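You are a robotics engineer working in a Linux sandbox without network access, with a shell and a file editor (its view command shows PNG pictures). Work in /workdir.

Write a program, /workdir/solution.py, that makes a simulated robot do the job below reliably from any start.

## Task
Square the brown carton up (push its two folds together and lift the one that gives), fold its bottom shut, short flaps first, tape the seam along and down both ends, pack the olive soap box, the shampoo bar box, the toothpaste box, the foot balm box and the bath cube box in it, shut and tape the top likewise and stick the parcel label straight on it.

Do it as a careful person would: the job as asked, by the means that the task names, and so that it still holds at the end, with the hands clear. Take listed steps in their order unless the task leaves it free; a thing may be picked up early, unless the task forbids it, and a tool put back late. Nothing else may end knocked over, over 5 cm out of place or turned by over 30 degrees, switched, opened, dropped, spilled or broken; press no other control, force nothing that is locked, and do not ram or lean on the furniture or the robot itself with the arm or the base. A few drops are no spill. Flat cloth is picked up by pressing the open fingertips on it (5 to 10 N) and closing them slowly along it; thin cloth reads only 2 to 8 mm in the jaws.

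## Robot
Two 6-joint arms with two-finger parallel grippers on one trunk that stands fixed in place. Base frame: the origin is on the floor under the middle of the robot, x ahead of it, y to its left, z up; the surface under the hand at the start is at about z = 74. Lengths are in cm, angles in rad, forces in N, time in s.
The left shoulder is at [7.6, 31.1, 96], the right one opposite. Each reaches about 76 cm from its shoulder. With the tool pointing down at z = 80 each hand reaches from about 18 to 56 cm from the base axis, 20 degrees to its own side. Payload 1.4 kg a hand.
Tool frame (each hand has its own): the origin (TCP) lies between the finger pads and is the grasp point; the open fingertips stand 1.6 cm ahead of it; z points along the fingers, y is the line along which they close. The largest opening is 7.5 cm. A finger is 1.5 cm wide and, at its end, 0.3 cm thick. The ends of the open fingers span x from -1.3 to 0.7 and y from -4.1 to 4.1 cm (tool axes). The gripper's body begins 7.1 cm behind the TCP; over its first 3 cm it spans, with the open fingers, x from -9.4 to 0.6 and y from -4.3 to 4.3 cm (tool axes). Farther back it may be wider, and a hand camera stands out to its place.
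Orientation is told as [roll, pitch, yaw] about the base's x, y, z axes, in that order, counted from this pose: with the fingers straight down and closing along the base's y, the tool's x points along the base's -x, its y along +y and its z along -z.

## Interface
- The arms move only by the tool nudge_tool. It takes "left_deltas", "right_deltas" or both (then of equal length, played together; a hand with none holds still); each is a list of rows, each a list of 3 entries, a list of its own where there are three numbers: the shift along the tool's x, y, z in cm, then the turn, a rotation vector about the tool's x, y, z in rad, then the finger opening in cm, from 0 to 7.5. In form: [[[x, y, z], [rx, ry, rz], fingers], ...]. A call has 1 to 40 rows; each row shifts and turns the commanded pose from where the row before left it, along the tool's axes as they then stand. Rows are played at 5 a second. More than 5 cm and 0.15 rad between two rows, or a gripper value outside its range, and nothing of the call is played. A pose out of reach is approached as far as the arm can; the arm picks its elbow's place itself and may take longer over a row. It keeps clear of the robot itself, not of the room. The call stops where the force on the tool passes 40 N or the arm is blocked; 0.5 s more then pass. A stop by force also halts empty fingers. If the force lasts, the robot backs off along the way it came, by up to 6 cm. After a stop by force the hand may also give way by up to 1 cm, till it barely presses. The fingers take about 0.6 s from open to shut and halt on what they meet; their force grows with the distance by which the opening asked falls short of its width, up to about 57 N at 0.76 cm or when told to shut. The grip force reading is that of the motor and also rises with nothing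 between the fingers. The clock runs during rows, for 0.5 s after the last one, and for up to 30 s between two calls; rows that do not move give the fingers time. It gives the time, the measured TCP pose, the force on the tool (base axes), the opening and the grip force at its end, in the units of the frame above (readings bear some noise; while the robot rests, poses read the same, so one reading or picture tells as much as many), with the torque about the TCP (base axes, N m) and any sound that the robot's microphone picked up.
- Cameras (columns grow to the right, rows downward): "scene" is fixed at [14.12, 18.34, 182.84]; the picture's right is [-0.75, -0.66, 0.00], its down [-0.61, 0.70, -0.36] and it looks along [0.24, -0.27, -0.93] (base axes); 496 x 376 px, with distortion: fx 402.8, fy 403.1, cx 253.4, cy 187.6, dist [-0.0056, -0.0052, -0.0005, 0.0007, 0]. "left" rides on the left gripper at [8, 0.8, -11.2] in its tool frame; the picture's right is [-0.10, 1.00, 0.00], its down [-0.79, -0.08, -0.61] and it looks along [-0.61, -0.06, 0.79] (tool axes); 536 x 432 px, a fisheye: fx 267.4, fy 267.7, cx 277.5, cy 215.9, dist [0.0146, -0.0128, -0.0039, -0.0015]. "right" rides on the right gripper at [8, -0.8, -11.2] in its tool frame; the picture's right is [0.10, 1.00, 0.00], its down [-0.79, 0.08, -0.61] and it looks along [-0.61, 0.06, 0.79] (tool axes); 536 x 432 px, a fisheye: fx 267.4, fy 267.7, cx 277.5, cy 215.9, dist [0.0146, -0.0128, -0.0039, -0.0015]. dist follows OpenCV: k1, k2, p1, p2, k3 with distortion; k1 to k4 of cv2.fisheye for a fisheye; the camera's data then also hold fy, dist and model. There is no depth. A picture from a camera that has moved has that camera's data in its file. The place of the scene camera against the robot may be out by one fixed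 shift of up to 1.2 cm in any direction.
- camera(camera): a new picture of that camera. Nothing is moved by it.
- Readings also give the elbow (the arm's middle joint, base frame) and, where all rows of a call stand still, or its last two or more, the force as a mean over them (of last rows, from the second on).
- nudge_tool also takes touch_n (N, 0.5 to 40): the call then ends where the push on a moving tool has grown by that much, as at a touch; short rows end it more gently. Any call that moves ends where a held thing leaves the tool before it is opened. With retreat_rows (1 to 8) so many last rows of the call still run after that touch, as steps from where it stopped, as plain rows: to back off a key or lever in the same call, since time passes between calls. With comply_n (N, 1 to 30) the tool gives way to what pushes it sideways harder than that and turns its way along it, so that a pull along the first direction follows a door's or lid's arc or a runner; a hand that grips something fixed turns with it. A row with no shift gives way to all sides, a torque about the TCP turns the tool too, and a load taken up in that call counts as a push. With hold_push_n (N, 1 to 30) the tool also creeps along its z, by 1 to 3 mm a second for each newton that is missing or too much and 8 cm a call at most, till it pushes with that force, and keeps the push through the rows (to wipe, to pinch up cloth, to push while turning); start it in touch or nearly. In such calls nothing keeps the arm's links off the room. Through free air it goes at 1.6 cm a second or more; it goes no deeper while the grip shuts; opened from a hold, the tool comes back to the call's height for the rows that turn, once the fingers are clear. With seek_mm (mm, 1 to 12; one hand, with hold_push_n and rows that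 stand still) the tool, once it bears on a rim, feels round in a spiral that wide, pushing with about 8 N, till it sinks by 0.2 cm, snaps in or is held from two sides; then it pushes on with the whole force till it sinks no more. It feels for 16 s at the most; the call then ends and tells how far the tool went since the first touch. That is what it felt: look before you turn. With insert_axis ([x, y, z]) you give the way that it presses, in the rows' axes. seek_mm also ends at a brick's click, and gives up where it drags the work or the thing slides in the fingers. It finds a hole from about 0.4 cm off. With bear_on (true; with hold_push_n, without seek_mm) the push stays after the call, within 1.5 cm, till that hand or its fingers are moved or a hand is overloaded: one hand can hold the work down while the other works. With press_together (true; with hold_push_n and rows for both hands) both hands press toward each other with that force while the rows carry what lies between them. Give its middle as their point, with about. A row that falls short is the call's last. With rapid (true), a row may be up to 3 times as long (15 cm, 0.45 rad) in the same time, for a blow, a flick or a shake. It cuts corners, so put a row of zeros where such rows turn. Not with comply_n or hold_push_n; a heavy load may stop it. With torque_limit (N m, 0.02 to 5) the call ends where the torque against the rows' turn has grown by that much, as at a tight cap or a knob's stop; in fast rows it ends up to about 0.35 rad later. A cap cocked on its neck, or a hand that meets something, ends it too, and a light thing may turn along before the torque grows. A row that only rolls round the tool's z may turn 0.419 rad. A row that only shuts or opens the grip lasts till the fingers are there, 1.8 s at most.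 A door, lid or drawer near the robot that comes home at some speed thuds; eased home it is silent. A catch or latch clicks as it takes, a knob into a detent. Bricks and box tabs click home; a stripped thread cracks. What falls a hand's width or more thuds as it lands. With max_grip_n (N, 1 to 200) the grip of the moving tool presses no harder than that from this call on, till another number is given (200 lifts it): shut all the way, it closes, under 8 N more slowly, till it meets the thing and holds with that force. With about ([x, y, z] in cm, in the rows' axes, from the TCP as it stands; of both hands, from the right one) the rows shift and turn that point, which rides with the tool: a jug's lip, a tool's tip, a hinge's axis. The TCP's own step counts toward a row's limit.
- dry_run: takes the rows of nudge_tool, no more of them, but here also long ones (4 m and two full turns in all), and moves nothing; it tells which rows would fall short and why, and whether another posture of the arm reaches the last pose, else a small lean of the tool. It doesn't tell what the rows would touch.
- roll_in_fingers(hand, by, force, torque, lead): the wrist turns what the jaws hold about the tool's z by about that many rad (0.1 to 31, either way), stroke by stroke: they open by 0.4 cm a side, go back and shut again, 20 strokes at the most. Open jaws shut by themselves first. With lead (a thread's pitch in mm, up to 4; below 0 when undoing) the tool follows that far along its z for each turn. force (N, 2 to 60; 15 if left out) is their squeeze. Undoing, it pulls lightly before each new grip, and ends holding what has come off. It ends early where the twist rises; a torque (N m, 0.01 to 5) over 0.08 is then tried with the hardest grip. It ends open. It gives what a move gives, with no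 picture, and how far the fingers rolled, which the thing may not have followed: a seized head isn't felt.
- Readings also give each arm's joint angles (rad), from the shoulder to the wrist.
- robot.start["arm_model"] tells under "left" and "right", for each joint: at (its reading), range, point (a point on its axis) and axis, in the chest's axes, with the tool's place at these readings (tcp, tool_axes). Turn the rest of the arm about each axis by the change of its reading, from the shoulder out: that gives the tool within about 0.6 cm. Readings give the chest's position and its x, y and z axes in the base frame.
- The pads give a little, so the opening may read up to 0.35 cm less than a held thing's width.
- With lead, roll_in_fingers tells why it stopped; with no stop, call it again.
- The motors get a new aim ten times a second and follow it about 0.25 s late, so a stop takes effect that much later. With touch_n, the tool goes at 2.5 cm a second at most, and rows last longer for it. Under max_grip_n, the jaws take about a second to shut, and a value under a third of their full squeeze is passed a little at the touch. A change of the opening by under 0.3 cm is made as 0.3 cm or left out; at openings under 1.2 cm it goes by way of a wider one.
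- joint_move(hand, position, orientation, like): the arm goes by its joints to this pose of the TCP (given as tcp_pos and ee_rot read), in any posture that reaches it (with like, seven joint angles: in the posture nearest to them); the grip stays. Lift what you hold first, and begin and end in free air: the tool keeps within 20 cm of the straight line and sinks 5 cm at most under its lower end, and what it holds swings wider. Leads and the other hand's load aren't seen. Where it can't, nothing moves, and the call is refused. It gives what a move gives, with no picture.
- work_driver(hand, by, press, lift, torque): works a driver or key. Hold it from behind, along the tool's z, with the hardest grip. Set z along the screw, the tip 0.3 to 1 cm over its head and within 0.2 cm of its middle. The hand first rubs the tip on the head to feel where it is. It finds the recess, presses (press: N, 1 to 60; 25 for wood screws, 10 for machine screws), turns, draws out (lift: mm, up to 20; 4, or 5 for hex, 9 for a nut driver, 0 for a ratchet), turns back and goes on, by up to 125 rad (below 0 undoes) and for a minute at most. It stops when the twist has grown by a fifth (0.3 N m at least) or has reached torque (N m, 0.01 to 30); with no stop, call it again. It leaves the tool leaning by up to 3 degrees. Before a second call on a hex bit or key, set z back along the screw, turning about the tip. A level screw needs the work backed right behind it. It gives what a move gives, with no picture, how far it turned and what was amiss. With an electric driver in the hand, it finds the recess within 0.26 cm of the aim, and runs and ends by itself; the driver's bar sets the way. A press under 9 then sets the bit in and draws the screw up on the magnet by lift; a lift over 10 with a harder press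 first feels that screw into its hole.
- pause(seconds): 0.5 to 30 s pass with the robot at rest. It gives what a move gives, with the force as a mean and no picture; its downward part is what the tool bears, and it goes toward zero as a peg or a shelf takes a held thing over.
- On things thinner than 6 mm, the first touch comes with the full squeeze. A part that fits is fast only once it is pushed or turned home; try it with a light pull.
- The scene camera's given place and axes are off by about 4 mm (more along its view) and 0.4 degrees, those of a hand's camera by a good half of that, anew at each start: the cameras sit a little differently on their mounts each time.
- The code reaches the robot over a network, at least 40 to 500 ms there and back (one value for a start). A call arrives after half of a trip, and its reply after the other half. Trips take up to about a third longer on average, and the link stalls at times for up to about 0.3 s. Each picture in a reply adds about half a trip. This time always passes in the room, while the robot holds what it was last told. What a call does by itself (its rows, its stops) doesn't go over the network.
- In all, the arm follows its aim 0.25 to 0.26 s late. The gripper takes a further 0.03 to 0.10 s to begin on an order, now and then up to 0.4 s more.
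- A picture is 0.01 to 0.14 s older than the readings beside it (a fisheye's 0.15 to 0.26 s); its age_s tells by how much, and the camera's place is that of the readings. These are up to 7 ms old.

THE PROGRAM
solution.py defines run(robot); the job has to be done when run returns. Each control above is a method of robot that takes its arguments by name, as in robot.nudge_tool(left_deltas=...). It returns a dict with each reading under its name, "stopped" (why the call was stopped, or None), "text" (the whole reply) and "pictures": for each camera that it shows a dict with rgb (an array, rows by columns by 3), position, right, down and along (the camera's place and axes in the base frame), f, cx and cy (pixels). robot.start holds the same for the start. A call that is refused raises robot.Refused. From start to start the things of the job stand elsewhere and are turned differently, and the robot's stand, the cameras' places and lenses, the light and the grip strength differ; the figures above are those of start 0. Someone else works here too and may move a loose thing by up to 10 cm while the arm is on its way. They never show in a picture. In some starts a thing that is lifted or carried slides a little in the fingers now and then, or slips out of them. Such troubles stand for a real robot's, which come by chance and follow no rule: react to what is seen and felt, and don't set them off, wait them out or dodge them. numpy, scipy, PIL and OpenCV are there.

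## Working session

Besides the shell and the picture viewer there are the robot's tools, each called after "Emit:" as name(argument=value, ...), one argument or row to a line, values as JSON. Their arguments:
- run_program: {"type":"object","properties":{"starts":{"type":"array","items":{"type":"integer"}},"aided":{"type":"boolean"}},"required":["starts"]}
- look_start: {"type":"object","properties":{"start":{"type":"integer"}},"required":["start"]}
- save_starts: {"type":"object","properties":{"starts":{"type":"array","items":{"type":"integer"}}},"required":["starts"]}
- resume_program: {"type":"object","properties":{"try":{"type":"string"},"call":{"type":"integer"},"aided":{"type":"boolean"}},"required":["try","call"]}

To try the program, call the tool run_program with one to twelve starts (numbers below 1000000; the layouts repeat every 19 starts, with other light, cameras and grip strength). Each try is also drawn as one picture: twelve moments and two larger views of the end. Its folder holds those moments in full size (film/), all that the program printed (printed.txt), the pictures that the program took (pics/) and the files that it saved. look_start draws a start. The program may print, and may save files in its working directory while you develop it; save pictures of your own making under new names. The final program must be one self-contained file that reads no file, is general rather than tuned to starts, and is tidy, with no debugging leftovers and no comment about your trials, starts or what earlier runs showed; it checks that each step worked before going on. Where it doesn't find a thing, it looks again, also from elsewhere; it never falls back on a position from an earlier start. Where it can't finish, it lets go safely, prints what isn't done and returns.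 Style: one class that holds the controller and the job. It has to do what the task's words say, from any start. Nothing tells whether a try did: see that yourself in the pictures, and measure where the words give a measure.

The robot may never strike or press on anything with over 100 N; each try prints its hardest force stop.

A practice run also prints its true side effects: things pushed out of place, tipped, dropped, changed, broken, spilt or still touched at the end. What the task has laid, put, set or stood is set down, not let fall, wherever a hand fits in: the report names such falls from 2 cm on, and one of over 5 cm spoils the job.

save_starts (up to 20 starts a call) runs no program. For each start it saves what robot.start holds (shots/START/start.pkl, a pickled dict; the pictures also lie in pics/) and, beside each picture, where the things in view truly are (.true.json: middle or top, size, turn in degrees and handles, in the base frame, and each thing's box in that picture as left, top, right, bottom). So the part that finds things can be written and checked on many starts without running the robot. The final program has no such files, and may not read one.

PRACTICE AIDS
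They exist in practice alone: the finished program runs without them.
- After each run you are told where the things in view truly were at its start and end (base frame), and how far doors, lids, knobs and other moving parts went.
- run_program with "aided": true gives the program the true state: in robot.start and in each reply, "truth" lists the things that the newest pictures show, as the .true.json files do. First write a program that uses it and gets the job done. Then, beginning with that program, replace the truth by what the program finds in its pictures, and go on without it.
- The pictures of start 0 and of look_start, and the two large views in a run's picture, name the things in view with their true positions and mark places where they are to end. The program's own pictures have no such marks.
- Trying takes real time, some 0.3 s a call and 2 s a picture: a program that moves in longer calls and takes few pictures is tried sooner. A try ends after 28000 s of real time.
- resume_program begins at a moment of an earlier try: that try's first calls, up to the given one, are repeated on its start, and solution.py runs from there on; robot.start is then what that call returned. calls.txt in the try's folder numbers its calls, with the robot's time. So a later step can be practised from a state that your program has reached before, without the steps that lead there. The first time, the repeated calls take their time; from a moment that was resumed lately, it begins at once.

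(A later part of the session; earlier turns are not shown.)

```bash
cd /workdir && cat src/a_head.py
```

```text
"""Makes up a flat carton, tapes its bottom, packs five boxes, tapes its top and labels it."""
import contextlib
import functools
import itertools
import re
from collections import namedtuple

import cv2
import numpy as np
from scipy import ndimage
from scipy.optimize import least_squares, minimize
from scipy.spatial.transform import Rotation

# ---- the robot (cm, N, rad; angles whose names end in _deg or that go to `turned` are degrees) ----
UP = np.array([0.0, 0.0, 1.0])
AHEAD = np.array([1.0, 0.0, 0.0])
SIDE = {"left": 1.0, "right": -1.0}
OTHER = {"left": "right", "right": "left"}
TOOL_DOWN = np.diag([-1.0, 1.0, -1.0])
LIMITS = np.array([[-2.58, 3.01], [-1.53, 2.05], [0.04, 3.05], [-1.53, 1.53], [0.04, 3.10], [-2.05, 2.05]])
STIFFNESS = np.array([80.0, 80.0, 80.0, 10.0, 10.0, 10.0]) * 100  # N cm / rad
MOST_LEAD = 11.0  # how far a command may lie beyond the tool before the arm counts as blocked
PARKED = np.array([-1.25, -0.1, 1.5, 1.35, 1.57, 0.0])
WORKING = np.array([0.0, 0.5, 1.7, 0.8, 1.57, 0.0])
SHOULDERS = {hand: np.array([6.0, 30.0 * side, 96.0]) for hand, side in SIDE.items()}
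TIP = np.array([-0.25, 0.0, 1.6])  # between the fingertips, tool axes
CAMERA = np.array([8.0, 0.0, -11.2])
TABLE = 74.0

# An arm: which side it is on, its shoulder, its true less its read joint angles, and how far its camera sits from
# its given place (tool axes).
Arm = namedtuple("Arm", "side shoulder offsets eye")
AS_READ = {hand: Arm(side, SHOULDERS[hand], np.zeros(6), np.zeros(3)) for hand, side in SIDE.items()}
# A tool pose with the finger opening, and the force that the tool is to put on things at its point `at`.
Aim = namedtuple("Aim", "p R gap push at", defaults=(None,) * 5)
Block = namedtuple("Block", "centre R half")
Load = namedtuple("Load", "balls centre weight")
# The carton: the middle of its walls; axes along its length, its width and up to the flaps that are next to be shut;
# the angle between its walls; whether the other end is shut; how far the next flaps are bent in, side by side.
Tube = namedtuple("Tube", "centre R shear shut flaps")
PLATE = Block(np.array([5.0, 0.0, 83.5]), np.eye(3), np.array([10.5, 40.5, 5.5]))  # on which the arms stand

# The postures (spin, forward, sideways) in which a hand's camera looks at the flat carton, where, and from how far.
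SIGHTINGS = ((180, 0, 0, 0, 0, 28), (120, 0, -25, 5, 6, 25), (90, 15, 0, -4, -4, 30), (90, 45, 25, 6, 0, 26),
             (150, 30, 25, 8, -4, 26), (180, -15, 0, 6, 10, 24), (210, 30, -25, 8, 12, 26), (270, 45, -25, 3, -3, 27),
             (270, 15, 0, -5, 6, 30), (240, 0, 25, 0, 0, 26), (180, 15, 0, 12, 20, 32))

# ---- the things ----
LONG, WIDE, FLAP, CARD = 11.5, 8.0, 8.0, 0.35  # the carton's half length and half width inside, a flap, the card
HINGE = (4.7, 5.1)  # the creases of the short and the long flaps, from the middle of the walls
CARTON = ("carton", "walls", "short flaps", "long flaps")
BOXES = {"olive soap box": (8.2, 5.4, 3.0), "shampoo bar box": (5.8, 5.6, 3.0), "toothpaste box": (12.5, 3.6, 3.0),
         "foot balm box": (5.2, 5.0, 3.6), "bath cube box": (8.5, 4.6, 3.2)}
# Where the boxes go, in this order: how far toward the carton's left end, on which side of its middle, the inner
# edge's distance from that, how far the box leans when it is let go, and on how high a box it lies.
PLACES = {"shampoo bar box": (-7.3, 1, 1.0, 24, 0), "foot balm box": (-7.5, -1, 0.7, 14, 0),
          "olive soap box": (0.7, 1, 1.1, 22, 0), "bath cube box": (0.6, -1, 0.7, 12, 0),
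          "toothpaste box": (-3.5, 1, 1.6, 12, 3.0)}
GUN_GRIP = np.array([-5.6, -1.66, -0.3])  # in the gun's axes: x to its nose, y to its roll, z off its side plate
GUN_ROLLER = np.array([14.15, -4.8, 0.0])
GUN_BALLS = np.array([(x, -1.66, 0, 1.8) for x in (-14, -11.5, -9)] + [(14.15, -4.8, z, 1.2) for z in (-1.7, 0, 1.7)]
                     + [(3.7 + 2.6 * np.cos(a), 1.05 + 2.6 * np.sin(a), 0, 2.8) for a in np.arange(6) * np.pi / 3]
                     + [(10.5, -3.3, z, 1.6) for z in (-1.4, 1.4)])
# Where the carton lies or stands, and its yaw: to be squared up, for its short flaps, for the tape, to be packed.
SITES = {"flat": (44.5, -11.0, -101), "fold": (41.0, -4.0, -90), "tape": (39.7, -7.0, -33), "pack": (40.0, 0.0, -41)}
LABEL = (11.4, 7.6, 0.02)


class Trouble(Exception):
    """A step that could not be done."""


class NoWay(Trouble):
    """A step for which the arms have no posture; nothing has been moved."""


def unit(v):
    v = np.asarray(v, float)
    return v / np.linalg.norm(v, axis=-1, keepdims=True)


def turned(axis, degrees):
    return cv2.Rodrigues(unit(axis) * np.radians(degrees))[0]


def rotvec(R):
    return Rotation.from_matrix(R).as_rotvec()


def heading(degrees):
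    return np.array([np.cos(np.radians(degrees)), np.sin(np.radians(degrees)), 0.0])


def bearing(v):
    return float(np.degrees(np.arctan2(v[1], v[0])))


def wrapped(degrees, period=360.0):
    return (degrees + period / 2) % period - period / 2


def frame(z, x):
    """Axes with this z, and x as near the given one as can be."""
    z = unit(z)
    x = unit(np.asarray(x, float) - np.dot(x, z) * z)
    return np.column_stack([x, np.cross(z, x), z])


def leaning(toward, degrees, x):
    """Axes of a tool that points down, but by so many degrees toward a level direction."""
    return frame(unit(toward) * np.sin(np.radians(degrees)) - UP * np.cos(np.radians(degrees)), x)


def tilted(spin, forward, sideways, ahead=AHEAD):
    """Axes of a tool with its x spun from a level direction, that points so far along it and to the left of it."""
    down = frame(-UP, turned(UP, spin) @ ahead)
    return turned(ahead, sideways) @ turned(np.cross(ahead, UP), forward) @ down


def blended(a, b, t):
    return a @ cv2.Rodrigues(rotvec(a.T @ b) * t)[0]


def graded(values, best=0.0, per=np.inf):
    """Values to choose from, each with a cost that grows away from the best."""
    return [(abs(value - best) / per, value) for value in values]


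def choices(*lists):
    return sorted(((sum(cost for cost, _ in pick), tuple(value for _, value in pick))
                   for pick in itertools.product(*lists)), key=lambda choice: choice[0])


FLAP_POSTURES = choices(graded(range(90, 271, 15), 180, 300), graded(range(0, 51, 10), 40, 50),
                        graded(range(-45, 46, 15), 0, 60))


def fingertip(point, R, gap=None, push=None, at=TIP):
    """The aim that puts the tool's point `at` on `point`."""
    return Aim(np.asarray(point, float) - R @ at, R, gap, push, at)


def dot(a, b):
    return np.sum(a * b, axis=-1)


def inverse_kinematics(arm, p, R):
    """Joint angles for tool poses, and how far they are from any limit (below zero: out of reach)."""
    s, x, z = arm.side, R[..., 0], R[..., 2]
    w = p - 4.4 * x - 16.62 * z - arm.shoulder
    swing = np.arctan2(w[..., 1], w[..., 0])
    out = np.stack([np.cos(swing), np.sin(swing), 0 * swing], -1)
    pitch = (np.arctan2(dot(z, out), z[..., 2]) + np.pi / 2) % (2 * np.pi) - np.pi / 2
    r = dot(w, out) - 2.0 - 7.4 * np.sin(pitch)
    h = w[..., 2] - 7.4 * np.cos(pitch)
    upper, fore, crank = 26.4, np.hypot(6.0, 24.5), np.arctan2(6.0, 24.5)
    span = np.hypot(r, h)
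    bend = np.arccos(np.clip((span ** 2 - upper ** 2 - fore ** 2) / (2 * upper * fore), -1, 1))
    shoulder = np.arctan2(r, h) - np.arctan2(fore * np.sin(bend), upper + fore * np.cos(bend))
    across = np.cos(pitch)[..., None] * out - np.sin(pitch)[..., None] * UP
    q = np.stack([-s * swing, shoulder, bend + crank, pitch - shoulder - bend - crank,
                  np.arccos(np.clip(-s * dot(z, np.cross(UP, out)), -1, 1)),
                  -s * np.arctan2(dot(np.cross(across, x), z), dot(across, x))], -1) - arm.offsets
    stretch = np.minimum((upper + fore - span) / 10, 0.64 * (q[..., 2] - crank) * np.abs(q[..., 2] - crank))
    stops = np.minimum(q - LIMITS[:, 0], LIMITS[:, 1] - q).min(-1)
    return q, np.minimum.reduce([stops, stretch, np.sin(q[..., 4]) - 0.12])


def chain(arm, q):
    """Points and axes of the six joints, and the tool's pose, for joint angles."""
    s, q = arm.side, (q + arm.offsets)[..., None]
    swing = -s * q[..., 0, :]
    out = np.concatenate([np.cos(swing), np.sin(swing), 0 * swing], -1)
    side = np.cross(UP, out)

    def along(angle):
        return np.sin(angle) * out + np.cos(angle) * UP

    fore = q[..., 1, :] + q[..., 2, :]
    pitch = fore + q[..., 3, :]
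    base = arm.shoulder + 0 * out
    shoulder = base + 2 * out
    elbow = shoulder + 26.4 * along(q[..., 1, :])
    knuckle = elbow + 24.5 * along(fore) - 6 * along(fore + np.pi / 2)
    wrist = knuckle + 7.4 * along(pitch)
    across = along(pitch + np.pi / 2)
    z = -s * np.cos(q[..., 4, :]) * side + np.sin(q[..., 4, :]) * along(pitch)
    x = np.cos(q[..., 5, :]) * across - s * np.sin(q[..., 5, :]) * np.cross(z, across)
    points = np.stack([base, shoulder, elbow, knuckle, wrist, wrist], -2)
    axes = np.stack([-s * UP + 0 * out, side, side, side, -s * across, -s * z], -2)
    return points, axes, wrist + 4.4 * x + 16.62 * z, np.stack([x, np.cross(z, x), z], -1)


def joint_torques(arm, q, point, force):
    points, axes = chain(arm, q)[:2]
    return np.cross(axes, point - points) @ force


def hand_balls(gap):
    """The gripper with its camera as balls (x, y, z, radius) in tool axes."""
    balls = [(-4.4, 0, z, 3.0) for z in (-11.5, -14.5, -17.5)]
    balls += [(x, y, -8.0, 1.6) for x in (-7.9, -5.6, -3.2, -0.9) for y in (-3.3, -1.1, 1.1, 3.3)]
    balls += [(9.0, 0, -11.7, 1.8), (6.5, 0, -12.5, 1.2), (4.0, 0, -13.0, 1.5), (1.2, 0, -13.5, 1.9)]
    for z, back, thick in ((1.3, -1.1, 0.4), (0.2, -1.9, 0.7), (-1.0, -3.0, 1.0), (-2.4, -4.3, 1.5),
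                           (-4.0, -5.9, 2.3), (-5.6, -8.6, 3.0)):
        r = thick / 2
        for x in np.linspace(back + r, 0.6 - r, 2 if z > 0 else 3):
            balls += [(x, side * (gap / 2 + r), z, r) for side in (-1, 1)]
    return np.array(balls)


def arm_balls(arm, q, tool):
    """Centres and radii of balls that cover an arm and what is given in its tool axes."""
    points, axes, p, R = chain(arm, q)
    shoulder, elbow, knuckle, wrist = (points[..., k, :] for k in (1, 2, 3, 4))
    outward = arm.side * axes[..., 4, :]
    crank = np.cross(unit(knuckle - elbow), axes[..., 2, :])
    links = [(shoulder + (elbow - shoulder) * t, 4.5) for t in (0.4, 0.6, 0.8, 1.0)]
    links += [(elbow + (knuckle - elbow) * t + crank * 5 * (1 - t), 4.0) for t in (0.15, 0.35, 0.55, 0.7, 0.85, 1.0)]
    links += [(wrist, 3.7), (wrist + 4.0 * outward, 3.9), (wrist + 7.0 * outward, 3.9)]
    centres = np.concatenate([np.stack([c for c, _ in links], -2),
                              p[..., None, :] + tool[:, :3] @ np.swapaxes(R, -1, -2)], -2)
    return centres, np.concatenate([[r for _, r in links], tool[:, 3]])


def block_distance(block, points):
    beyond = np.abs((points - block.centre) @ block.R) - block.half
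    return np.linalg.norm(np.maximum(beyond, 0), axis=-1) + np.minimum(beyond.max(-1), 0)


def body_gap(aim, blocks):
    """How far the gripper's body keeps from these blocks."""
    balls = hand_balls(aim.gap)
    balls = balls[balls[:, 2] < -6]
    return min((block_distance(block, aim.p + balls[:, :3] @ aim.R.T) - balls[:, 3]).min() for block in blocks)


def side_of(tube, k):
    """The middle of a wall's upper crease, and the way out of the wall. Sides 0 and 2 are the carton's ends."""
    slant = heading(tube.shear)
    sign = 1 if k < 2 else -1
    out = sign * (np.array([0.0, 1.0, 0.0]) if k % 2 else np.cross(slant, UP))
    middle = sign * (WIDE * slant if k % 2 else LONG * AHEAD) + out * CARD / 2
    return tube.centre + tube.R @ (middle + HINGE[k % 2] * UP), tube.R @ out


def flap_of(tube, k, bent=None, end=1):
    """A flap at the upper end (1) or the lower one (-1)."""
    crease, out = side_of(tube, k)
    axis = end * tube.R[:, 2]
    R = turned(np.cross(out, axis), tube.flaps[k] if bent is None else bent) @ frame(axis, out)
    crease = crease + (1 - end) * HINGE[k % 2] * axis
    return Block(crease + R[:, 2] * FLAP / 2, R, np.array([CARD / 2, (WIDE, LONG)[k % 2] - CARD, FLAP / 2]))


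def panels(tube):
    """The four walls, the four lower flaps and the four upper ones."""
    walls = [Block(crease - HINGE[k % 2] * tube.R[:, 2], frame(tube.R[:, 2], out),
                   np.array([CARD / 2, (WIDE, LONG)[k % 2], HINGE[k % 2]]))
             for k, (crease, out) in enumerate(side_of(tube, k) for k in range(4))]
    return walls + [flap_of(tube, k, 90 * tube.shut, -1) for k in range(4)] + [flap_of(tube, k) for k in range(4)]


def corners(blocks):
    signs = np.array(list(itertools.product((-1, 1), repeat=3)))
    return np.vstack([block.centre + (signs * block.half) @ block.R.T for block in blocks])


def on_table(tube, lift=0.0):
    return tube._replace(centre=tube.centre + (TABLE + lift - corners(panels(tube))[:, 2].min()) * UP)


def tumbled(tube):
    """The other ways in which a carton can rest when it has rolled over its long edges."""
    ways = [on_table(tube._replace(R=turned(tube.R[:, 0], angle) @ tube.R)) for angle in (90, 180, 270)]
    return [way for way in ways if tube.shut or way.R[2, 2] > -0.5]


def part_shut(tube):
    """A standing carton with its upper flaps at each stage of being shut."""
    first, second = (bent if 50 < bent < 105 else 90 for bent in tube.flaps[::2])
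    stages = [(0, 0, 0, 0), (first, 0, second, 0), (90, 50, 90, 0), (90, 0, 90, 50), (90, 50, 90, 50), (90, 90, 90, 90)]
    return [on_table(tube._replace(flaps=flaps)) for flaps in stages]


def outline(blocks, step=2.0):
    """Points along all edges of these blocks."""
    points = []
    for block in blocks:
        for axis in range(3):
            line = np.linspace(-1, 1, int(2 * block.half[axis] / step) + 2)
            grid = np.meshgrid(*(line if k == axis else (-1, 1) for k in range(3)))
            points.append(block.centre + (np.stack(grid, -1).reshape(-1, 3) * block.half) @ block.R.T)
    return np.vstack(points)
```

```bash
cd /workdir && for s in 311 323 309 318 307 302 321 324 325 326; do echo "--- $s"; grep -a "pair tip\|stop the carton's foot" runs/089_start$s/log.txt | head -2 | cut -c1-220; done; grep -n "touch_n\|\"stopped\"\|\"text\"" src/[a-y]_*.py | cut -c1-170
```

```text
--- 311
   choose stop the carton's foot [(-0.42, 'right', (60, 50, 0))]
   pair tip the carton -0.23 {'left': (210, 50, 15), 'right': (90, 50, 0)} ['(0.23 5.20)', '(0.51 2.95)']
--- 323
   choose stop the carton's foot [(-0.42, 'right', (60, 50, 0))]
   pair tip the carton -0.3 {'left': (0, 40, 15), 'right': (90, 50, 0)} ['(0.25 5.35)', '(0.52 2.95)']
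--- 309
   choose stop the carton's foot [(-0.42, 'right', (60, 50, 0))]
   pair tip the carton -0.29 {'left': (0, 40, 15), 'right': (60, 50, 0)} ['(0.33 5.90)', '(0.52 3.03)']
--- 318
   choose stop the carton's foot [(-0.42, 'right', (60, 50, 0))]
   pair tip the carton -0.29 {'left': (0, 40, 15), 'right': (60, 50, 0)} ['(0.35 5.95)', '(0.51 4.05)']
--- 307
   choose stop the carton's foot [(-0.42, 'right', (60, 50, 0))]
   pair tip the carton -0.17 {'left': (0, 50, 15), 'right': (60, 50, 0)} ['(0.31 5.35)', '(0.51 3.17)']
--- 302
   choose stop the carton's foot [(-0.42, 'right', (60, 50, 0))]
   pair tip the carton -0.33 {'left': (0, 50, 30), 'right': (60, 50, 0)} ['(0.31 5.35)', '(0.48 4.13)']
--- 321
   choose stop the carton's foot [(-0.42, 'right', (60, 50, 0))]
   pair tip the carton -0.33 {'left': (0, 50, 30), 'right': (60, 50, 0)} ['(0.42 5.85)', '(0.49 3.07)']
--- 324
   choose stop the carton's foot [(-0.42, 'right', (60, 50, 0))]
   pair tip the carton -0.29 {'left': (0, 40, 15), 'right': (60, 50, 0)} ['(0.32 5.70)', '(0.49 2.52)']
--- 325
   choose stop the carton's foot [(-0.42, 'right', (60, 50, 0))]
   pair tip the carton -0.29 {'left': (0, 40, 15), 'right': (60, 50, 0)} ['(0.25 5.56)', '(0.49 3.76)']
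--- 326
   choose stop the carton's foot [(-0.42, 'right', (60, 50, 0))]
   pair tip the carton -0.17 {'left': (0, 50, 15), 'right': (60, 50, 0)} ['(0.28 5.20)', '(0.51 2.60)']
src/c_motion.py:120:        short, stop = re.search(r".*out of reach.*", self.last["text"]), self.last["stopped"] or ""
src/f_flaps.py:221:            k, silent = k + 1, 0 if "rip" in self.last["text"] else silent + 1
src/f_flaps.py:315:            if "snap" in self.last["text"]:
```

```bash
cd /workdir && cat src/d_see.py
```

```text
    # ---------------------------------------------------------------- seeing

    def look(self, camera):
        """A new picture, with the camera where it is known to be."""
        picture = self.robot.camera(camera=camera)["pictures"][camera]
        balls = []
        for hand in SIDE:
            tool = self.tool_balls(hand, self.opening(hand))
            centres, radii = arm_balls(self.arms[hand], self.read_joints(hand),
                                       tool[tool[:, 0] < 1] if hand == camera else tool)
            balls.append(np.column_stack([centres, radii + (0.25 if hand == camera else 1.5)]))
        view = developed(picture, np.vstack(balls))
        if camera == "scene":
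            return view
        (read_p, read_R), (p, R) = chain(AS_READ[camera], self.read_joints(camera))[2:], self.pose(camera)
        return view._replace(position=p + R @ ((view.position - read_p) @ read_R + self.arms[camera].eye),
                             R=R @ read_R.T @ view.R)

    def screens(self, *but):
        """What may hide a thing or be taken for it."""
        but += CARTON if "flat" in but or "label" in but else ()
        names = ("feeder", "leaflet", "gun", "toothpaste box", "walls", "short flaps", "long flaps")
        return [PLATE] + [block for name in names if name not in but for block in self.blocks.get(name, ())]

    def set_pose(self, name, pose):
        self.poses[name] = np.array(pose, float)
        if name == "flat":
            u = heading(pose[2])
            self.note(on_table(Tube(np.array([*pose[:2], 0.0]), np.column_stack([u, UP, np.cross(u, UP)]), 2.0, False,
                                    (0, 0, 0, 0))))
        else:
            self.blocks[name] = moved(bulk_of(name, self.sizes.get(name)), *pose)

    def refine(self, name, view, pose, wide=1.0, size=None, turn=5.0):
        """Fits a thing's edges to a picture, from this pose on. Tells whether they lie on edges there."""
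        size = size or self.sizes.get(name)
        parts = [("white", [SHEET])] if name == "leaflet" else looks_of(name, size)
        colours, blocks = zip(*((colour, block) for colour, blocks in parts for block in blocks))
        screens = self.screens(name)
        values, rise = [*pose, 0.0], 0.6 if view.lens[3] else 0.01
        for spread in ((0.5 * wide, 0.5 * wide, turn, rise), (0.25 * wide, 0.25 * wide, 0.6 * turn, rise / 2)):
            fit = fit_edges(lambda v: (view, moved(blocks, *v)), colours, values, spread, screens, rounds=3)
            values, pose, support = fit.values, fit.values[:3], fit.support
        self.dbg_found(name, view, F(values[3]), support, pose)  #dbg
        shown = min(in_sight(view, outline(moved(blocks, *pose)), [PLATE]).mean() for _, blocks in parts)
        on_robot = block_distance(self.blocks["robot"][0], np.array([*pose[:2], TABLE + 6])) < -3
        if support < {"leaflet": 0.4, "feeder": 0.5}.get(name, 0.65) or shown < 0.25 or on_robot:
            return False
        if name in self.poses and name not in ("gun", "feeder"):
            period = 90 if size and size[0] < size[1] + 0.5 else 180
            pose[2] = self.poses[name][2] + wrapped(pose[2] - self.poses[name][2], period)
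        self.sizes[name] = size
        self.set_pose(name, pose)
        return True

    def find(self, name, view, near=None, reach=16):
        """Looks for a thing on the table in a picture, all over or near a place. Tells whether it is there."""
        screens, found = self.screens(name), []
        yaws = {"gun": range(-120, 240 if self.tries else 91, 10), "feeder": range(-90, 91, 10), "leaflet": range(-70, 71, 5),
                "flat": range(-175, 0, 5)}.get(name, range(0, 180, 10))
        askew = {"leaflet": 22, "feeder": 75}.get(name, 180)
        middle, reach = ((45, -10), 64) if near is None else (near, reach)
        for k, size in enumerate(stances(name)[:3 if self.tries else 1]):
            parts = looks_of(name, size)
            score, *pose = search(view, parts, np.array(middle, float), reach, yaws, screens, askew)
            if np.hypot(*np.subtract(pose[:2], middle)) > 2:
                score, *pose = search(view, parts, np.array(pose[:2]), 5, yaws, screens, askew)
            if name in self.poses:
                unturned = search(view, parts, np.array(pose[:2]), 5, [self.poses[name][2]], screens, askew)
                score, *pose = unturned if unturned[0] > score - 0.04 else (score, *pose)
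            found.append((score - 0.04 * (k > 0), pose, size))
        self.score = max(found)[0]; self.scores = [f[0] for f in found]  #dbg
        least = {"leaflet": 0.15, "gun": 0.55}.get(name, 0.42 if name in BOXES and not view.lens[3] else 0.28)
        return any(score > least and self.refine(name, view, pose, 4.0 if name == "leaflet" else 1.0, size)
                   for score, pose, size in sorted(found, reverse=True))

    def confirm(self, name, camera, turn=5.0):
        """Takes a last look at a thing before the hand goes for it."""
        before, view = self.poses[name], self.look(camera)
        doubtful = self.tries and name in BOXES
        if not (doubtful and self.find(name, view, before[:2], 12) or self.refine(name, view, before, 1.6, None, turn)
                or self.find(name, view, before[:2], 12)):
            raise Trouble(f"the {name} is not where it was")
        if np.linalg.norm((self.poses[name] - before) * [1, 1, 0.1]) > 4:
            raise Trouble(f"the {name} has been moved")

    def locate(self, name, view=None):
        """Finds a thing with the scene camera, or else with the hands' cameras."""
        if view is None:
            self.park()
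            view = self.look("scene")
        if name in self.poses and self.find(name, view, self.poses[name][:2], 12) or self.find(name, view):
            return
        spots = [(38, -55), (55, -48), (20, -55), (60, -30), (42, -10), (24, 5), (62, 0), (28, 28), (55, 25), (42, 45)]
        likely = self.poses.get(name, (42, 25) if name in BOXES else (44, -48))[:2]
        for spot in sorted([likely, *spots], key=lambda spot: np.hypot(*np.subtract(spot, likely))):
            hand = "left" if spot[1] > 0 else "right"
            if self.look_at(hand, np.array([*spot, TABLE]), 34) and self.find(name, self.look(hand), spot, 22):
                return
        raise Trouble(f"the {name} is not to be seen")

    def look_at(self, hand, target, far, like=(180, 10, 0), face=UP, slant=60):
        """Brings a hand's camera to look at a point on a face of something, at no more than that slant and in a posture
        like the given one. Tells whether there is a way to."""
        sight = heading(25 if face[2] else 39) @ [[0, 0, 1], [-1, 0, 0], [0, 0, 0]]

        def axes(*posture):
            return tilted(*posture, unit((target - SHOULDERS[hand]) * [1, 1, 0]))

        def plan(_, *posture):
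            return [fingertip(target - far * axes(*posture) @ sight, axes(*posture), 7.5, None, CAMERA)]

        options = choices(graded(range(0, 360, 30), like[0], 100), graded(range(-30, 61, 15), like[1], 60),
                          graded(range(-50, 51, 25), like[2], 80))
        options = [(cost, posture) for cost, posture in options if -axes(*posture) @ sight @ face > heading(slant)[0]]
        found = self.ranked(hand, plan, options, need=2.0, enough=4.0)
        if found:
            self.travel(**{hand: found[0][2][0]}, rest=2)
        return bool(found)

    def choose_parking(self):
        """Chooses for each arm the posture at rest in which it hides least of the table from the scene camera."""
        view = self.look("scene")
        grid = np.array([(x, y, TABLE + 5) for x in range(20, 75, 5) for y in range(-60, 46, 5)])

        def worth(hand, q):
            centres, radii = arm_balls(self.arms[hand], q, hand_balls(7.5))
            return in_sight(view._replace(balls=np.column_stack([centres, radii + 2.5])), grid).sum() + 3 * q[0]

        for hand in SIDE:
            postures = [np.array([swing, *PARKED[1:]]) for swing in (PARKED[0], -1.6, -1.95, -2.3)]
            self.parked[hand] = max(postures, key=functools.partial(worth, hand))

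    def survey(self):
        """Finds all things, and how the arms and the scene camera are out."""
        self.choose_parking()
        self.park()
        view = self.look("scene")
        names = ("leaflet", "feeder", "gun", "flat", *BOXES)
        missing = [name for name in names if not self.find(name, view)]
        if "flat" in missing:
            self.locate("flat", view)
        for hand in SIDE:
            self.calibrate(hand, [name for name in names if name not in missing and name != "leaflet"])
            self.park(hand)
        view = self.look("scene")
        for name in names[1:]:
            self.locate(name, view)
        beyond = self.poses["gun"][:2] + 22 * unit(self.poses["gun"][:2] - self.poses["flat"][:2])
        self.table = table_outline(view, [pose[:2] for pose in (*self.poses.values(), beyond)],
                                   self.poses.get("leaflet", [None])[-1])
        grid = np.array([(x, y, TABLE + 1.5) for x in range(22, 63, 3) for y in range(-5, 56, 3)])
        self.spots = grid[in_sight(view, grid, [PLATE])]

    def calibrate(self, hand, names):
        """Looks at the things in several postures, and works out how the arm differs from its readings."""
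        parts = [(colour, block) for name in names if name != "flat" for colour, blocks in looks_of(name)
                 for block in moved(blocks, *self.poses[name])] + [("card", block) for block in panels(self.carton)]
        colours, blocks = zip(*parts)
        side, sightings, errors = SIDE[hand], [], np.zeros(12)

        def arm_with(values):
            """The arm for errors that are counted in their usual sizes. Its tool is near to where it is read."""
            offsets = np.radians([0, 0.4, 0.6, 0, 0, 0] + values[:6] * [0.8, 0.6, 0.6, 3.5, 1.7, 1.7])
            astray = chain(AS_READ[hand], WORKING + offsets)[2] - chain(AS_READ[hand], WORKING)[2]
            return Arm(side, SHOULDERS[hand] - astray + values[6:9] * [0.9, 1.0, 0.3], offsets, 0.25 * values[9:])

        def misses(values):
            arm, (q, seen_p, seen_R, weights) = arm_with(values), map(np.array, zip(*sightings))
            p, R = chain(arm, q)[2:]
            off = np.hstack([p + R @ arm.eye - seen_p, np.degrees(rotvec(R @ np.swapaxes(seen_R, 1, 2)))])
            off = np.einsum("nij,nj->ni", weights, off)
            return np.append(values, off / (1 + dot(off, off)[:, None] / 16) ** 0.4)

        middle = np.array([*self.carton.centre[:2], TABLE]) + [0, 6 * side, 0]
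        for *like, x, y, far in SIGHTINGS:
            if not self.look_at(hand, middle + [x, side * y, 0], far, like):
                continue
            view, (p, R) = self.look(hand), self.pose(hand)
            p = p + R @ self.arms[hand].eye

            def model(values):
                twist, tcp = cv2.Rodrigues(np.radians(values[3:]))[0], p + values[:3]
                balls = np.column_stack([tcp + (view.balls[:, :3] - p) @ twist.T, view.balls[:, 3]])
                return view._replace(position=tcp + twist @ (view.position - p), R=twist @ view.R, balls=balls), blocks

            fit = fit_edges(model, colours, np.zeros(6), [1.0] * 3 + [3.5] * 3, [PLATE], folds=0.3, rounds=7)
            print("   calibrate", hand, F(fit.values), F(fit.support, 2), fit.count)  #dbg
            if fit.support > 0.6 and fit.count > 80:
                spread = fit.covariance + np.diag([0.12] * 3 + [0.25] * 3) ** 2
                sightings.append((self.read_joints(hand), p + fit.values[:3],
                                  cv2.Rodrigues(np.radians(fit.values[3:]))[0] @ R, np.linalg.inv(np.linalg.cholesky(spread))))
                errors, q = least_squares(misses, errors).x, self.joints(hand)
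                self.arms[hand] = arm_with(errors)
                self.aim[hand] = Aim(*chain(self.arms[hand], q)[2:], self.aim[hand].gap, np.zeros(3), TIP)
        if len(sightings) < 4:
            raise Trouble(f"the {hand} hand's camera does not show the things as they are expected")
        print("   offsets", F(errors), "misses", F(np.linalg.norm(misses(errors)[12:].reshape(-1, 6), axis=1)))  #dbg

    def carton_evidence(self):
        """A new picture of the scene camera, what may hide the carton in it, and where it shows the carton."""
        view, screens = self.look("scene"), self.screens(*CARTON, "toothpaste box")
        boxes = [block for name in BOXES if name not in self.packed for block in self.blocks.get(name, ())]
        evidence = card_evidence(view, screens + boxes)
        if self.carton.shut:
            evidence[ndimage.binary_fill_holes(evidence > 0) & (evidence < 0)] = 0
        return view, screens, evidence

    def approach(self, **aims):
        """Takes hands to the carton, and makes sure that it is still there."""
        self.travel(**aims)
        view, _, evidence = self.carton_evidence()
        here, (best, tube) = match_carton(view, evidence, self.carton, 1.5)[0], match_carton(view, evidence, self.carton, 12)
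        print("      still", F([best / max(here, 1), np.linalg.norm(tube.centre - self.carton.centre)], 2))  #dbg
        if best > 1.15 * here and np.linalg.norm(tube.centre - self.carton.centre) > 3:
            raise Trouble("the carton has been moved")

    def see_carton(self, *others):
        """Finds the carton about where it is taken to be or farther off, as it is taken to be or in another shape.
        Its flaps show too poorly from above to be judged by the picture. Gives the picture."""
        self.park()
        view, screens, evidence = self.carton_evidence()
        found, expected = [], self.carton
        for turns, reach, doubt in ((range(-12, 13, 4), 6, 0.0), (range(-90, 90, 6), 25, 0.03)):
            for shape in (expected, *others):
                tube, support = self.fit_carton(view, evidence, screens, shape, turns, reach)
                agreement = self.carton_agrees(view, evidence, tube)
                odd = max(shape.flaps) < 30 and not self.top_agrees(view, tube)
                unlikely = 0.02 * (shape is not expected) + 0.12 * (shape.R[:2, 2] @ expected.R[:2, 2] < -0.5)
                found.append((agreement + 0.25 * support - doubt - unlikely - 0.2 * odd, agreement, support, tube))
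            score, agreement, support, tube = max(found, key=lambda f: f[0])
            if agreement > 0.88 and support > 0.6 and score > 1.02:
                break
        self.dbg_carton(view, expected, tube, support, agreement, [f[0] for f in found])  #dbg
        if agreement < 0.8:
            raise Trouble("the carton is not in a shape that can be made out")
        self.note(on_table(tube._replace(flaps=expected.flaps)))
        return view

    @staticmethod
    def carton_agrees(view, evidence, tube):
        """The share of the carton's picture, as seen or as modelled, in which the two agree."""
        mask = shadow_of(view, panels(tube)) > 0
        regions = ndimage.label(ndimage.binary_opening(evidence > 0.1))[0]
        seen = np.isin(regions, regions[mask]) & (regions > 0)
        hull = cv2.fillConvexPoly(np.uint8(mask), cv2.convexHull(np.int32(project(view, corners(panels(tube))))), 1)
        seen &= mask | (hull == 0)
        mask &= evidence != 0
        return (mask & seen).sum() / max((mask | seen).sum(), 1)

    @staticmethod
    def top_agrees(view, tube):
        """Whether the carton's top shows what it should: a plain wall, the taped bottom or the way in."""
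        blocks, upright = panels(tube), round(tube.R[2, 2])
        middle = tube.centre if upright else max(blocks[:4], key=lambda wall: wall.centre[2]).centre
        along, aside = np.meshgrid(np.arange(-8, 8.1), np.arange(-4, 4.1))
        pixels = project(view, [*middle[:2], corners(blocks)[:, 2].max()] + along[..., None] * tube.R[:, 0]
                         + aside[..., None] * np.cross(UP, tube.R[:, 0]))
        tan, light = sampled(view.tint @ unit(TINTS["tape"]), pixels), sampled(view.light, pixels)
        tape, card = (tan > 0.62) & (light > -0.7), (tan > 0.2) & (light > -0.38)
        print('      top', upright, F([np.mean(tape | card), tape.mean()], 2))  #dbg
        shown = 1 if np.mean(tape | card) < 0.7 else -1 if tape.mean() > 0.15 else 0
        return shown == upright

    @staticmethod
    def fit_carton(view, evidence, screens, shape, turns, reach):
        """The best fit of the carton, turned by any of these angles and shifted by up to `reach`, and its support."""
        def changed(tube, x=0.0, y=0.0, turn=0.0, shear=0.0, *bends):
            return on_table(tube._replace(centre=tube.centre + [x, y, 0], R=turned(UP, turn) @ tube.R, shear=tube.shear + shear,
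                                          flaps=tuple(np.add(tube.flaps, bends or 0))))

        loose = not shape.shut and max(shape.flaps) < 60
        shears = [s for s in range(-24, 25, 8) if 0 < shape.shear + s < 140] if loose else [0]
        _, tube = max((match_carton(view, evidence, changed(shape, 0, 0, turn, shear), reach)
                       for turn in turns for shear in shears), key=lambda found: found[0])
        for scale in (1.0, 0.5):
            spread = scale * np.array([0.6, 0.6, 3.0, 5.0 if loose else 2.5 - 2.4 * tube.shut, *[12.0] * 4])
            fit = fit_edges(lambda v: (view, panels(changed(tube, *v))), ["card"] * 12, np.zeros(8), spread, screens, rounds=3)
            tube = changed(tube, *fit.values)
        return tube, fit.support
```

```bash
cd /workdir && grep -a -n "meet the robot" runs/089_start311/log.txt runs/089_start323/log.txt | cut -c1-330 | head; grep -a -l "meet the robot" runs/0[78]*/log.txt; cat w/off.py | head -40; cat w/dry3.py
```

```text
runs/089_start311/log.txt:206:!! TROUBLE turn 249 a move fell short: right hand out of reach, approached as far as the arm can: row 13 (row 13: the arm would meet the robot's body; short by 1.1 cm and 0.0 rad) | None | play < play < move < tip_over
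runs/089_start311/log.txt:207:Trouble: a move fell short: right hand out of reach, approached as far as the arm can: row 13 (row 13: the arm would meet the robot's body; short by 1.1 cm and 0.0 rad).
runs/089_start323/log.txt:206:!! TROUBLE turn 246 a move fell short: right hand out of reach, approached as far as the arm can: row 14 (row 14: the arm would meet the robot's body; short by 1.2 cm and 0.0 rad) | None | play < play < move < tip_over
runs/089_start323/log.txt:207:Trouble: a move fell short: right hand out of reach, approached as far as the arm can: row 14 (row 14: the arm would meet the robot's body; short by 1.2 cm and 0.0 rad).
runs/074_start197/log.txt
runs/075_start200/log.txt
runs/077_start219/log.txt
runs/080_start229/log.txt
runs/089_start311/log.txt
runs/089_start323/log.txt
"""offline harness: from off import *; c=dummy()"""
import glob, pickle, sys
exec("".join(open(p).read() for p in sorted(glob.glob('/workdir/src/[a-y]_*.py'))) + open('/workdir/src/dev.py').read())
class Fake:
    Refused = RuntimeError
    def __init__(s, start=0): s.start = pickle.load(open(f'/workdir/shots/{start}/start.pkl','rb'))
print = _print
def dummy(start=0):
    c = Dev(Counting(Fake(start), 0))
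    for h in SIDE: c.aim[h] = Aim(*chain(AS_READ[h], PARKED)[2:], 0.0, np.zeros(3), TIP)
    return c
"""dry3.py 077_223:p2,077_226:p2 'stage;stage' [-v] : plans from a real state"""
from dry2 import *
from off import _print
def state(a):
    run,name=a.split(':'); run=run.replace('_','_start'); N=int(run.split('start')[1])%19
    n,name,st,last=pickle.load(open(f'/workdir/runs/{run}/state_{name}.pkl','rb'))
    r=Perfect(N); c=Dry.__new__(Dry); c.robot=Counting(r,n); c.robot.truth=None; r.c=c; c.last=last; c.__dict__.update(sizes=dict(BOXES), creased=True, roller_offset=0.0, parked=dict.fromkeys(SIDE, PARKED)); c.__dict__.update(revive(st)); c.acts=[]
    c.view=developed(r.start['pictures']['scene'],balls_at({})); return c
if __name__=="__main__":
  for a in sys.argv[1].split(','):
    t0=time.time(); c=state(a)
    try:
        for st in sys.argv[2].split(";"): eval("c."+st)
        res="ok"
    except Trouble as e: res="TROUBLE "+st+" "+str(e)+" | "+" < ".join(f.name for f in traceback.extract_tb(e.__traceback__)[::-1][:4])
    _print(a,res,*c.acts,f"cpu={time.time()-t0:.0f}",flush=True)
```

```bash
cd /workdir && cat w/dry2.py; cat w/mc.py | head -80
```

```text
"""planning check with a perfect robot and no pictures: dry2.py layouts 'stage,stage' [-v]"""
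from vis import *
from s12 import truth
import time
V='-v' in sys.argv
import off; _print=off._print
if not V: off.print=lambda *a: None
class Perfect:
    Refused=RuntimeError
    def __init__(s,N): s.start=pickle.load(open(f'/workdir/shots/{N}/start.pkl','rb')); s.t=0
    def reply(s):
        c=s.c; d=dict(c.last,stopped=None,text="heard: rip snap",truth=None,time_s=s.t)
        for h in SIDE:
            p,R=chain(AS_READ[h],c.joints(h))[2:]; d[h+"_tcp_pos"]=p; d[h+"_ee_rot"]=Rotation.from_matrix(R@TOOL_DOWN.T).as_euler("xyz"); d[h+"_finger_gap"]=c.aim[h].gap or (c.w if h==c.wh and c.w else 0.2)
        return d
    def nudge_tool(s,**k): s.t+=0.8+0.2*len(k.get("left_deltas") or k.get("right_deltas")); return s.reply()
    def pause(s,seconds): s.t+=seconds; return s.reply()
class Dry(Dev):
    w,wh=0,None
    def look(s,cam): return s.view
    def refine(s,name,*a,**k): return s.find(name)
    def find(s,name,*a,**k):
        if name not in s.blocks and name!="flat": s.set_pose(name,s.poses[name])
        return True
    def see_carton(s,*a,**k): s.park(); return s.view
    def approach(s,**k): s.travel(**k)
    def contents(s): s.park(); any(s.look_at("left",s.seam()[0]-7*UP,far,slant=13) for far in (38,42)) or s.acts.append("ANOLOOK"); s.k=getattr(s,'k',0)+1; return np.full((30,40,3),s.k)
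    def label_shows(s): s.park(); return 'label' in s.poses
    def lay_label(s): super().lay_label(); s.set_pose('label',[*(s.seam()[0]+3.5*s.carton.R[:,1])[:2],bearing(s.carton.R[:,0])])
    def take_label(s): s.w=0; super().take_label()
    def let_go(s,*a): s.w=0; super().let_go(*a)
    def taped(s): s.dbg_inspect(); return True
    def aim_roller(s): pass
    def dbg_trouble(s,e): raise e
    def dbg_pictures(s): pass
    def pack_all(s):
        for n in PLACES: s.pack_box(n)
    def dbg_label(s,w): pass
    def dbg_packed(s): pass
    def dbg_inspect(s): s.acts.append("see"+"".join(h[0] for h in SIDE if any(s.look_at(h, s.seam()[0] + 12 * SIDE[h]*s.seam()[1] - 4 * UP, far, face=SIDE[h]*s.seam()[1],slant=72.5) for far in (24,20,28)) and not s.park(h)))
    def warn(s,t):
        k=t.split(" ",2)[2]
        if k not in s.__dict__.setdefault("warned",[]) and not ("box" in k and "put_aside" in k) and not ("feeder" in k and "fetch_label" in k): s.warned.append(k); s.acts.append("["+t[0]+t[t.index(" "):].split("<")[0]+"]")
    def pick(s,hand,name,grip): s.wh=hand; s.w=s.box_grip(s.blocks[name][0],*grip)[1]; s.acts.append(hand[0]+":"+name[:4]); super().pick(hand,name,grip)
    def take_gun(s,*a): s.wh,s.w="right",2.2; super().take_gun(*a)
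    def lay_gun(s,pose,*a): s.acts.append("gun"+F(s.poses["gun"],0)+F(pose,0)); super().lay_gun(pose,*a); s.w=0
    def slide_flat(s,place,yaw): s.acts.append("flat"+F(place,0)); super().slide_flat(place,yaw)
    def push_round(s,name):
        b=s.blocks[name][0]; p0=s.poses[name]; super().push_round(name); h=[h for h in SIDE if h in s.moved][0]
        P=[a.p+a.R@TIP for a in s.moved[h]]; turn=2*wrapped(bearing(P[3]-P[2])-bearing(P[2]-P[1]))
        c=P[3]+turned(UP,turn)@(b.centre-P[1]); s.set_pose(name,[*c[:2],p0[2]+turn]); s.acts.append(f"push{h[0]}{name[:4]}{turn:.0f}")
    def move(s,**k):
        if k.get("step")==1.2: s.moved=k
        return super().move(**k)
    def roll(s,*steps,**k):
        a,z=super().roll(*steps,**k)
        return (a,z-3) if len(steps)==1 and len(steps[0])==5 and steps[0][4]==7 and a>12.5 else (a,z)
LEAF={0:(78,-10,-2),1:(64.7,-5.7,-4),2:(76,6.4,0),3:(67.7,.6,-1),4:(75,-1,2),5:(75.6,-3.7,1),6:(73.8,0,-1),7:(65.3,2.4,-2),8:(64.6,-3.5,-1),9:(69.7,1,1),10:(80,-7.7,0),11:(66.7,9,5),12:(65,0,-6),13:(73.6,1,-4),14:(63,-5,2),15:(54.5,-39,-45),16:(79.7,10,1.5),17:(76,-3,0),18:(61,-13,-1)}
GUNS={0:(50,-56,-4),1:(36,-44,22),2:(47,-39,10),3:(36,-48.5,22),4:(49,-54,16),5:(48,-47,16),9:(47,-49,12),11:(43,-39,17),12:(36,-44,12),15:(3.9,-55.5,-54),17:(47.6,-48.2,0)}
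def world(N):
    r=Perfect(N); c=Dry(Counting(r,0)); r.c=c; c.acts=[]; T=truth(N); c.robot.truth=list(T.values())
    p=r.start['pictures']['scene']; c.view=v=developed(p,balls_at({}))
    for name in ("feeder","gun","flat",*BOXES):
        t=c.true_of(name)
        if name=="gun" and N in GUNS: t=GUNS[N]
        if name=="flat" and t is None: t={11:(36,0,-90),16:(51,0,-79)}[N]
        if t is None: t={"gun":(LEAF[N][0]-28,-47,10),"feeder":(28,-57,-50) if N==15 else (60,-38,0)}.get(name,(36,40,0)); _print("   (no truth for",name,")")
        c.set_pose(name,t)
    c.robot.truth=None
    c.set_pose("leaflet",LEAF[N]); c.calibrate=lambda h,names:None; c.survey()
    c.table=np.float32([(np.array([*LEAF[N][:2],0])+turned(UP,LEAF[N][2])@[x,y,0])[:2] for x,y in ((-50,-75),(25,-75),(25,60),(-50,60))])[:,None]
    return c
ALL="make_room();open_carton();fold_shut();tape_shut();turn_over();pack_all();fold_shut();tape_shut();return_gun();stick_label()"
if __name__=="__main__":
  for N in eval(sys.argv[1]):
    t0=time.time(); c=world(N)
    try:
        for st in (ALL if sys.argv[2]=="all" else sys.argv[2]).split(";"): eval("c."+st)
        res="ok"
    except Trouble as e: res="TROUBLE "+st+" "+str(e)+" | "+" < ".join(f.name for f in traceback.extract_tb(e.__traceback__)[::-1][:4])
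    _print(N,res,*c.acts,f"t={c.last['time_s']:.0f} calls={c.robot.n} cpu={time.time()-t0:.0f}",flush=True)
"""mc.py 'range(a,b)' [stages] : dry runs with jitter of arms, things and carton (seed%19 = layout)"""
from dry2 import *
from off import _print
class Jit(Dry):
    def see_carton(s,*a,**k):
        if s.jit:
            t=s.carton; g=s.rng
            s.note(on_table(t._replace(centre=t.centre+[*g.normal(0,0.9,2),0],R=turned(UP,g.normal(0,2.5))@t.R)))
        s.jit=False
        return super().see_carton()
    def lead_by_flaps(s,*a,**k):
        if k.get("alone"): s.acts.append("ALONE")
        super().lead_by_flaps(*a,**k); s.jit=True
    def stand_up(s,*a): super().stand_up(*a); s.jit=True
    def tip_over(s): super().tip_over(); s.jit=True
    def shut_long_flaps(s): super().shut_long_flaps(); s.jit=True
    def shut_short_flaps(s,**k): super().shut_short_flaps(**k); s.jit=True
    def tape(s): super().tape(); s.jit=True
    def shove(s,name):
        """the outside move"""
        for _ in range(50):
            by=s.rng.uniform(4,10)*heading(s.rng.uniform(0,360))
            if name=="carton":
                if s.carton.shear<10: name="flat"
                else:
                    t=s.carton._replace(centre=s.carton.centre+by); pts=outline(panels(t))
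                    if s.room(pts,CARTON)>1 and pts[:,0].min()>21: s.note(t); s.acts.append("SHOVE carton"+F(by[:2],0)); return
                    continue
            p=s.poses[name]+[*by[:2],s.rng.uniform(-15,15)]
            pts=outline(moved(bulk_of(name),*p))
            if s.room(pts,(name,*CARTON) if name=="flat" else (name,))>1 and pts[:,0].min()>20 and np.hypot(p[0]-6,abs(p[1])-30)<68:
                s.set_pose(name,p); s.acts.append("SHOVE "+name[:4]+F(p,0)); return
def jworld(seed):
    N=seed%19; c=world(N); c.__class__=Jit; c.rng=g=np.random.default_rng(seed); c.jit=False
    for hand,side in SIDE.items():
        v=np.clip(g.normal(size=12),-2,2)
        offsets=np.radians([0,0.4,0.6,0,0,0]+v[:6]*[0.8,0.6,0.6,3.5,1.7,1.7])
        astray=chain(AS_READ[hand],WORKING+offsets)[2]-chain(AS_READ[hand],WORKING)[2]
        q=c.joints(hand); c.arms[hand]=Arm(side,SHOULDERS[hand]-astray+v[6:9]*[0.9,1.0,0.3],offsets,0*v[9:])
        c.aim[hand]=Aim(*chain(c.arms[hand],q)[2:],c.aim[hand].gap,np.zeros(3),TIP)
    if '-m' in sys.argv:
        def local(M,p): L=LEAF[M]; return np.array([*(turned(UP,-L[2])@[p[0]-L[0],p[1]-L[1],0])[:2],p[2]-L[2]])
        def there(p): L=LEAF[N]; return np.array([*(turned(UP,L[2])@[p[0],p[1],0]+[L[0],L[1],0])[:2],p[2]+L[2]])
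        for n in BOXES: del c.blocks[n]
        for n in ("gun","flat","feeder",*BOXES):
            for _ in range(300):
                if n in BOXES:
                    M=int(g.integers(19)); t=truth(M).get(g.choice(list(BOXES)))
                    if not t: continue
                    p=there(local(M,[*t['centre'][:2],0])+[*g.normal(0,2,2),g.uniform(0,180)])
                else: p=c.poses[n]+[*g.normal(0,1.2,2),g.normal(0,4)]
                pts=outline(moved(bulk_of(n),*p))
                if c.room(pts,(n,*CARTON) if n=="flat" else (n,))>(3 if n in BOXES else 0) and (n not in BOXES or pts[:,0].min()>17 and np.hypot(p[0]-6,abs(p[1])-30)<69): c.set_pose(n,p); break
            else: c.set_pose(n,c.poses[n])
    return c
if __name__=="__main__":
  for seed in eval(sys.argv[1]):
    if seed%19==15 and '-15' not in sys.argv: continue
    t0=time.time(); c=jworld(seed); sts=ALL.split(";"); when=c.rng.integers(2*len(sts)) if '-s' in sys.argv else -1; res="ok"
    for k,st in enumerate(sts):
        if k==when: c.shove(c.rng.choice(["carton","carton","gun"]+[b for b in BOXES if b not in c.packed][:2]))
        try: eval("c."+st)
        except Trouble as e: res="TROUBLE "+st+" "+str(e)+" | "+" < ".join(f.name for f in traceback.extract_tb(e.__traceback__)[::-1][:4]); break
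        except Exception: res="CRASH "+traceback.format_exc()[-400:]; break
    _print(seed,seed%19,res,*[a for a in c.acts if a[0] in "SAp" or a[0]=="[" and "robot in" not in a and "box" not in a or a.startswith("see") and a!="seelr"],f"t={c.last['time_s']:.0f} cpu={time.time()-t0:.0f}",flush=True)
```

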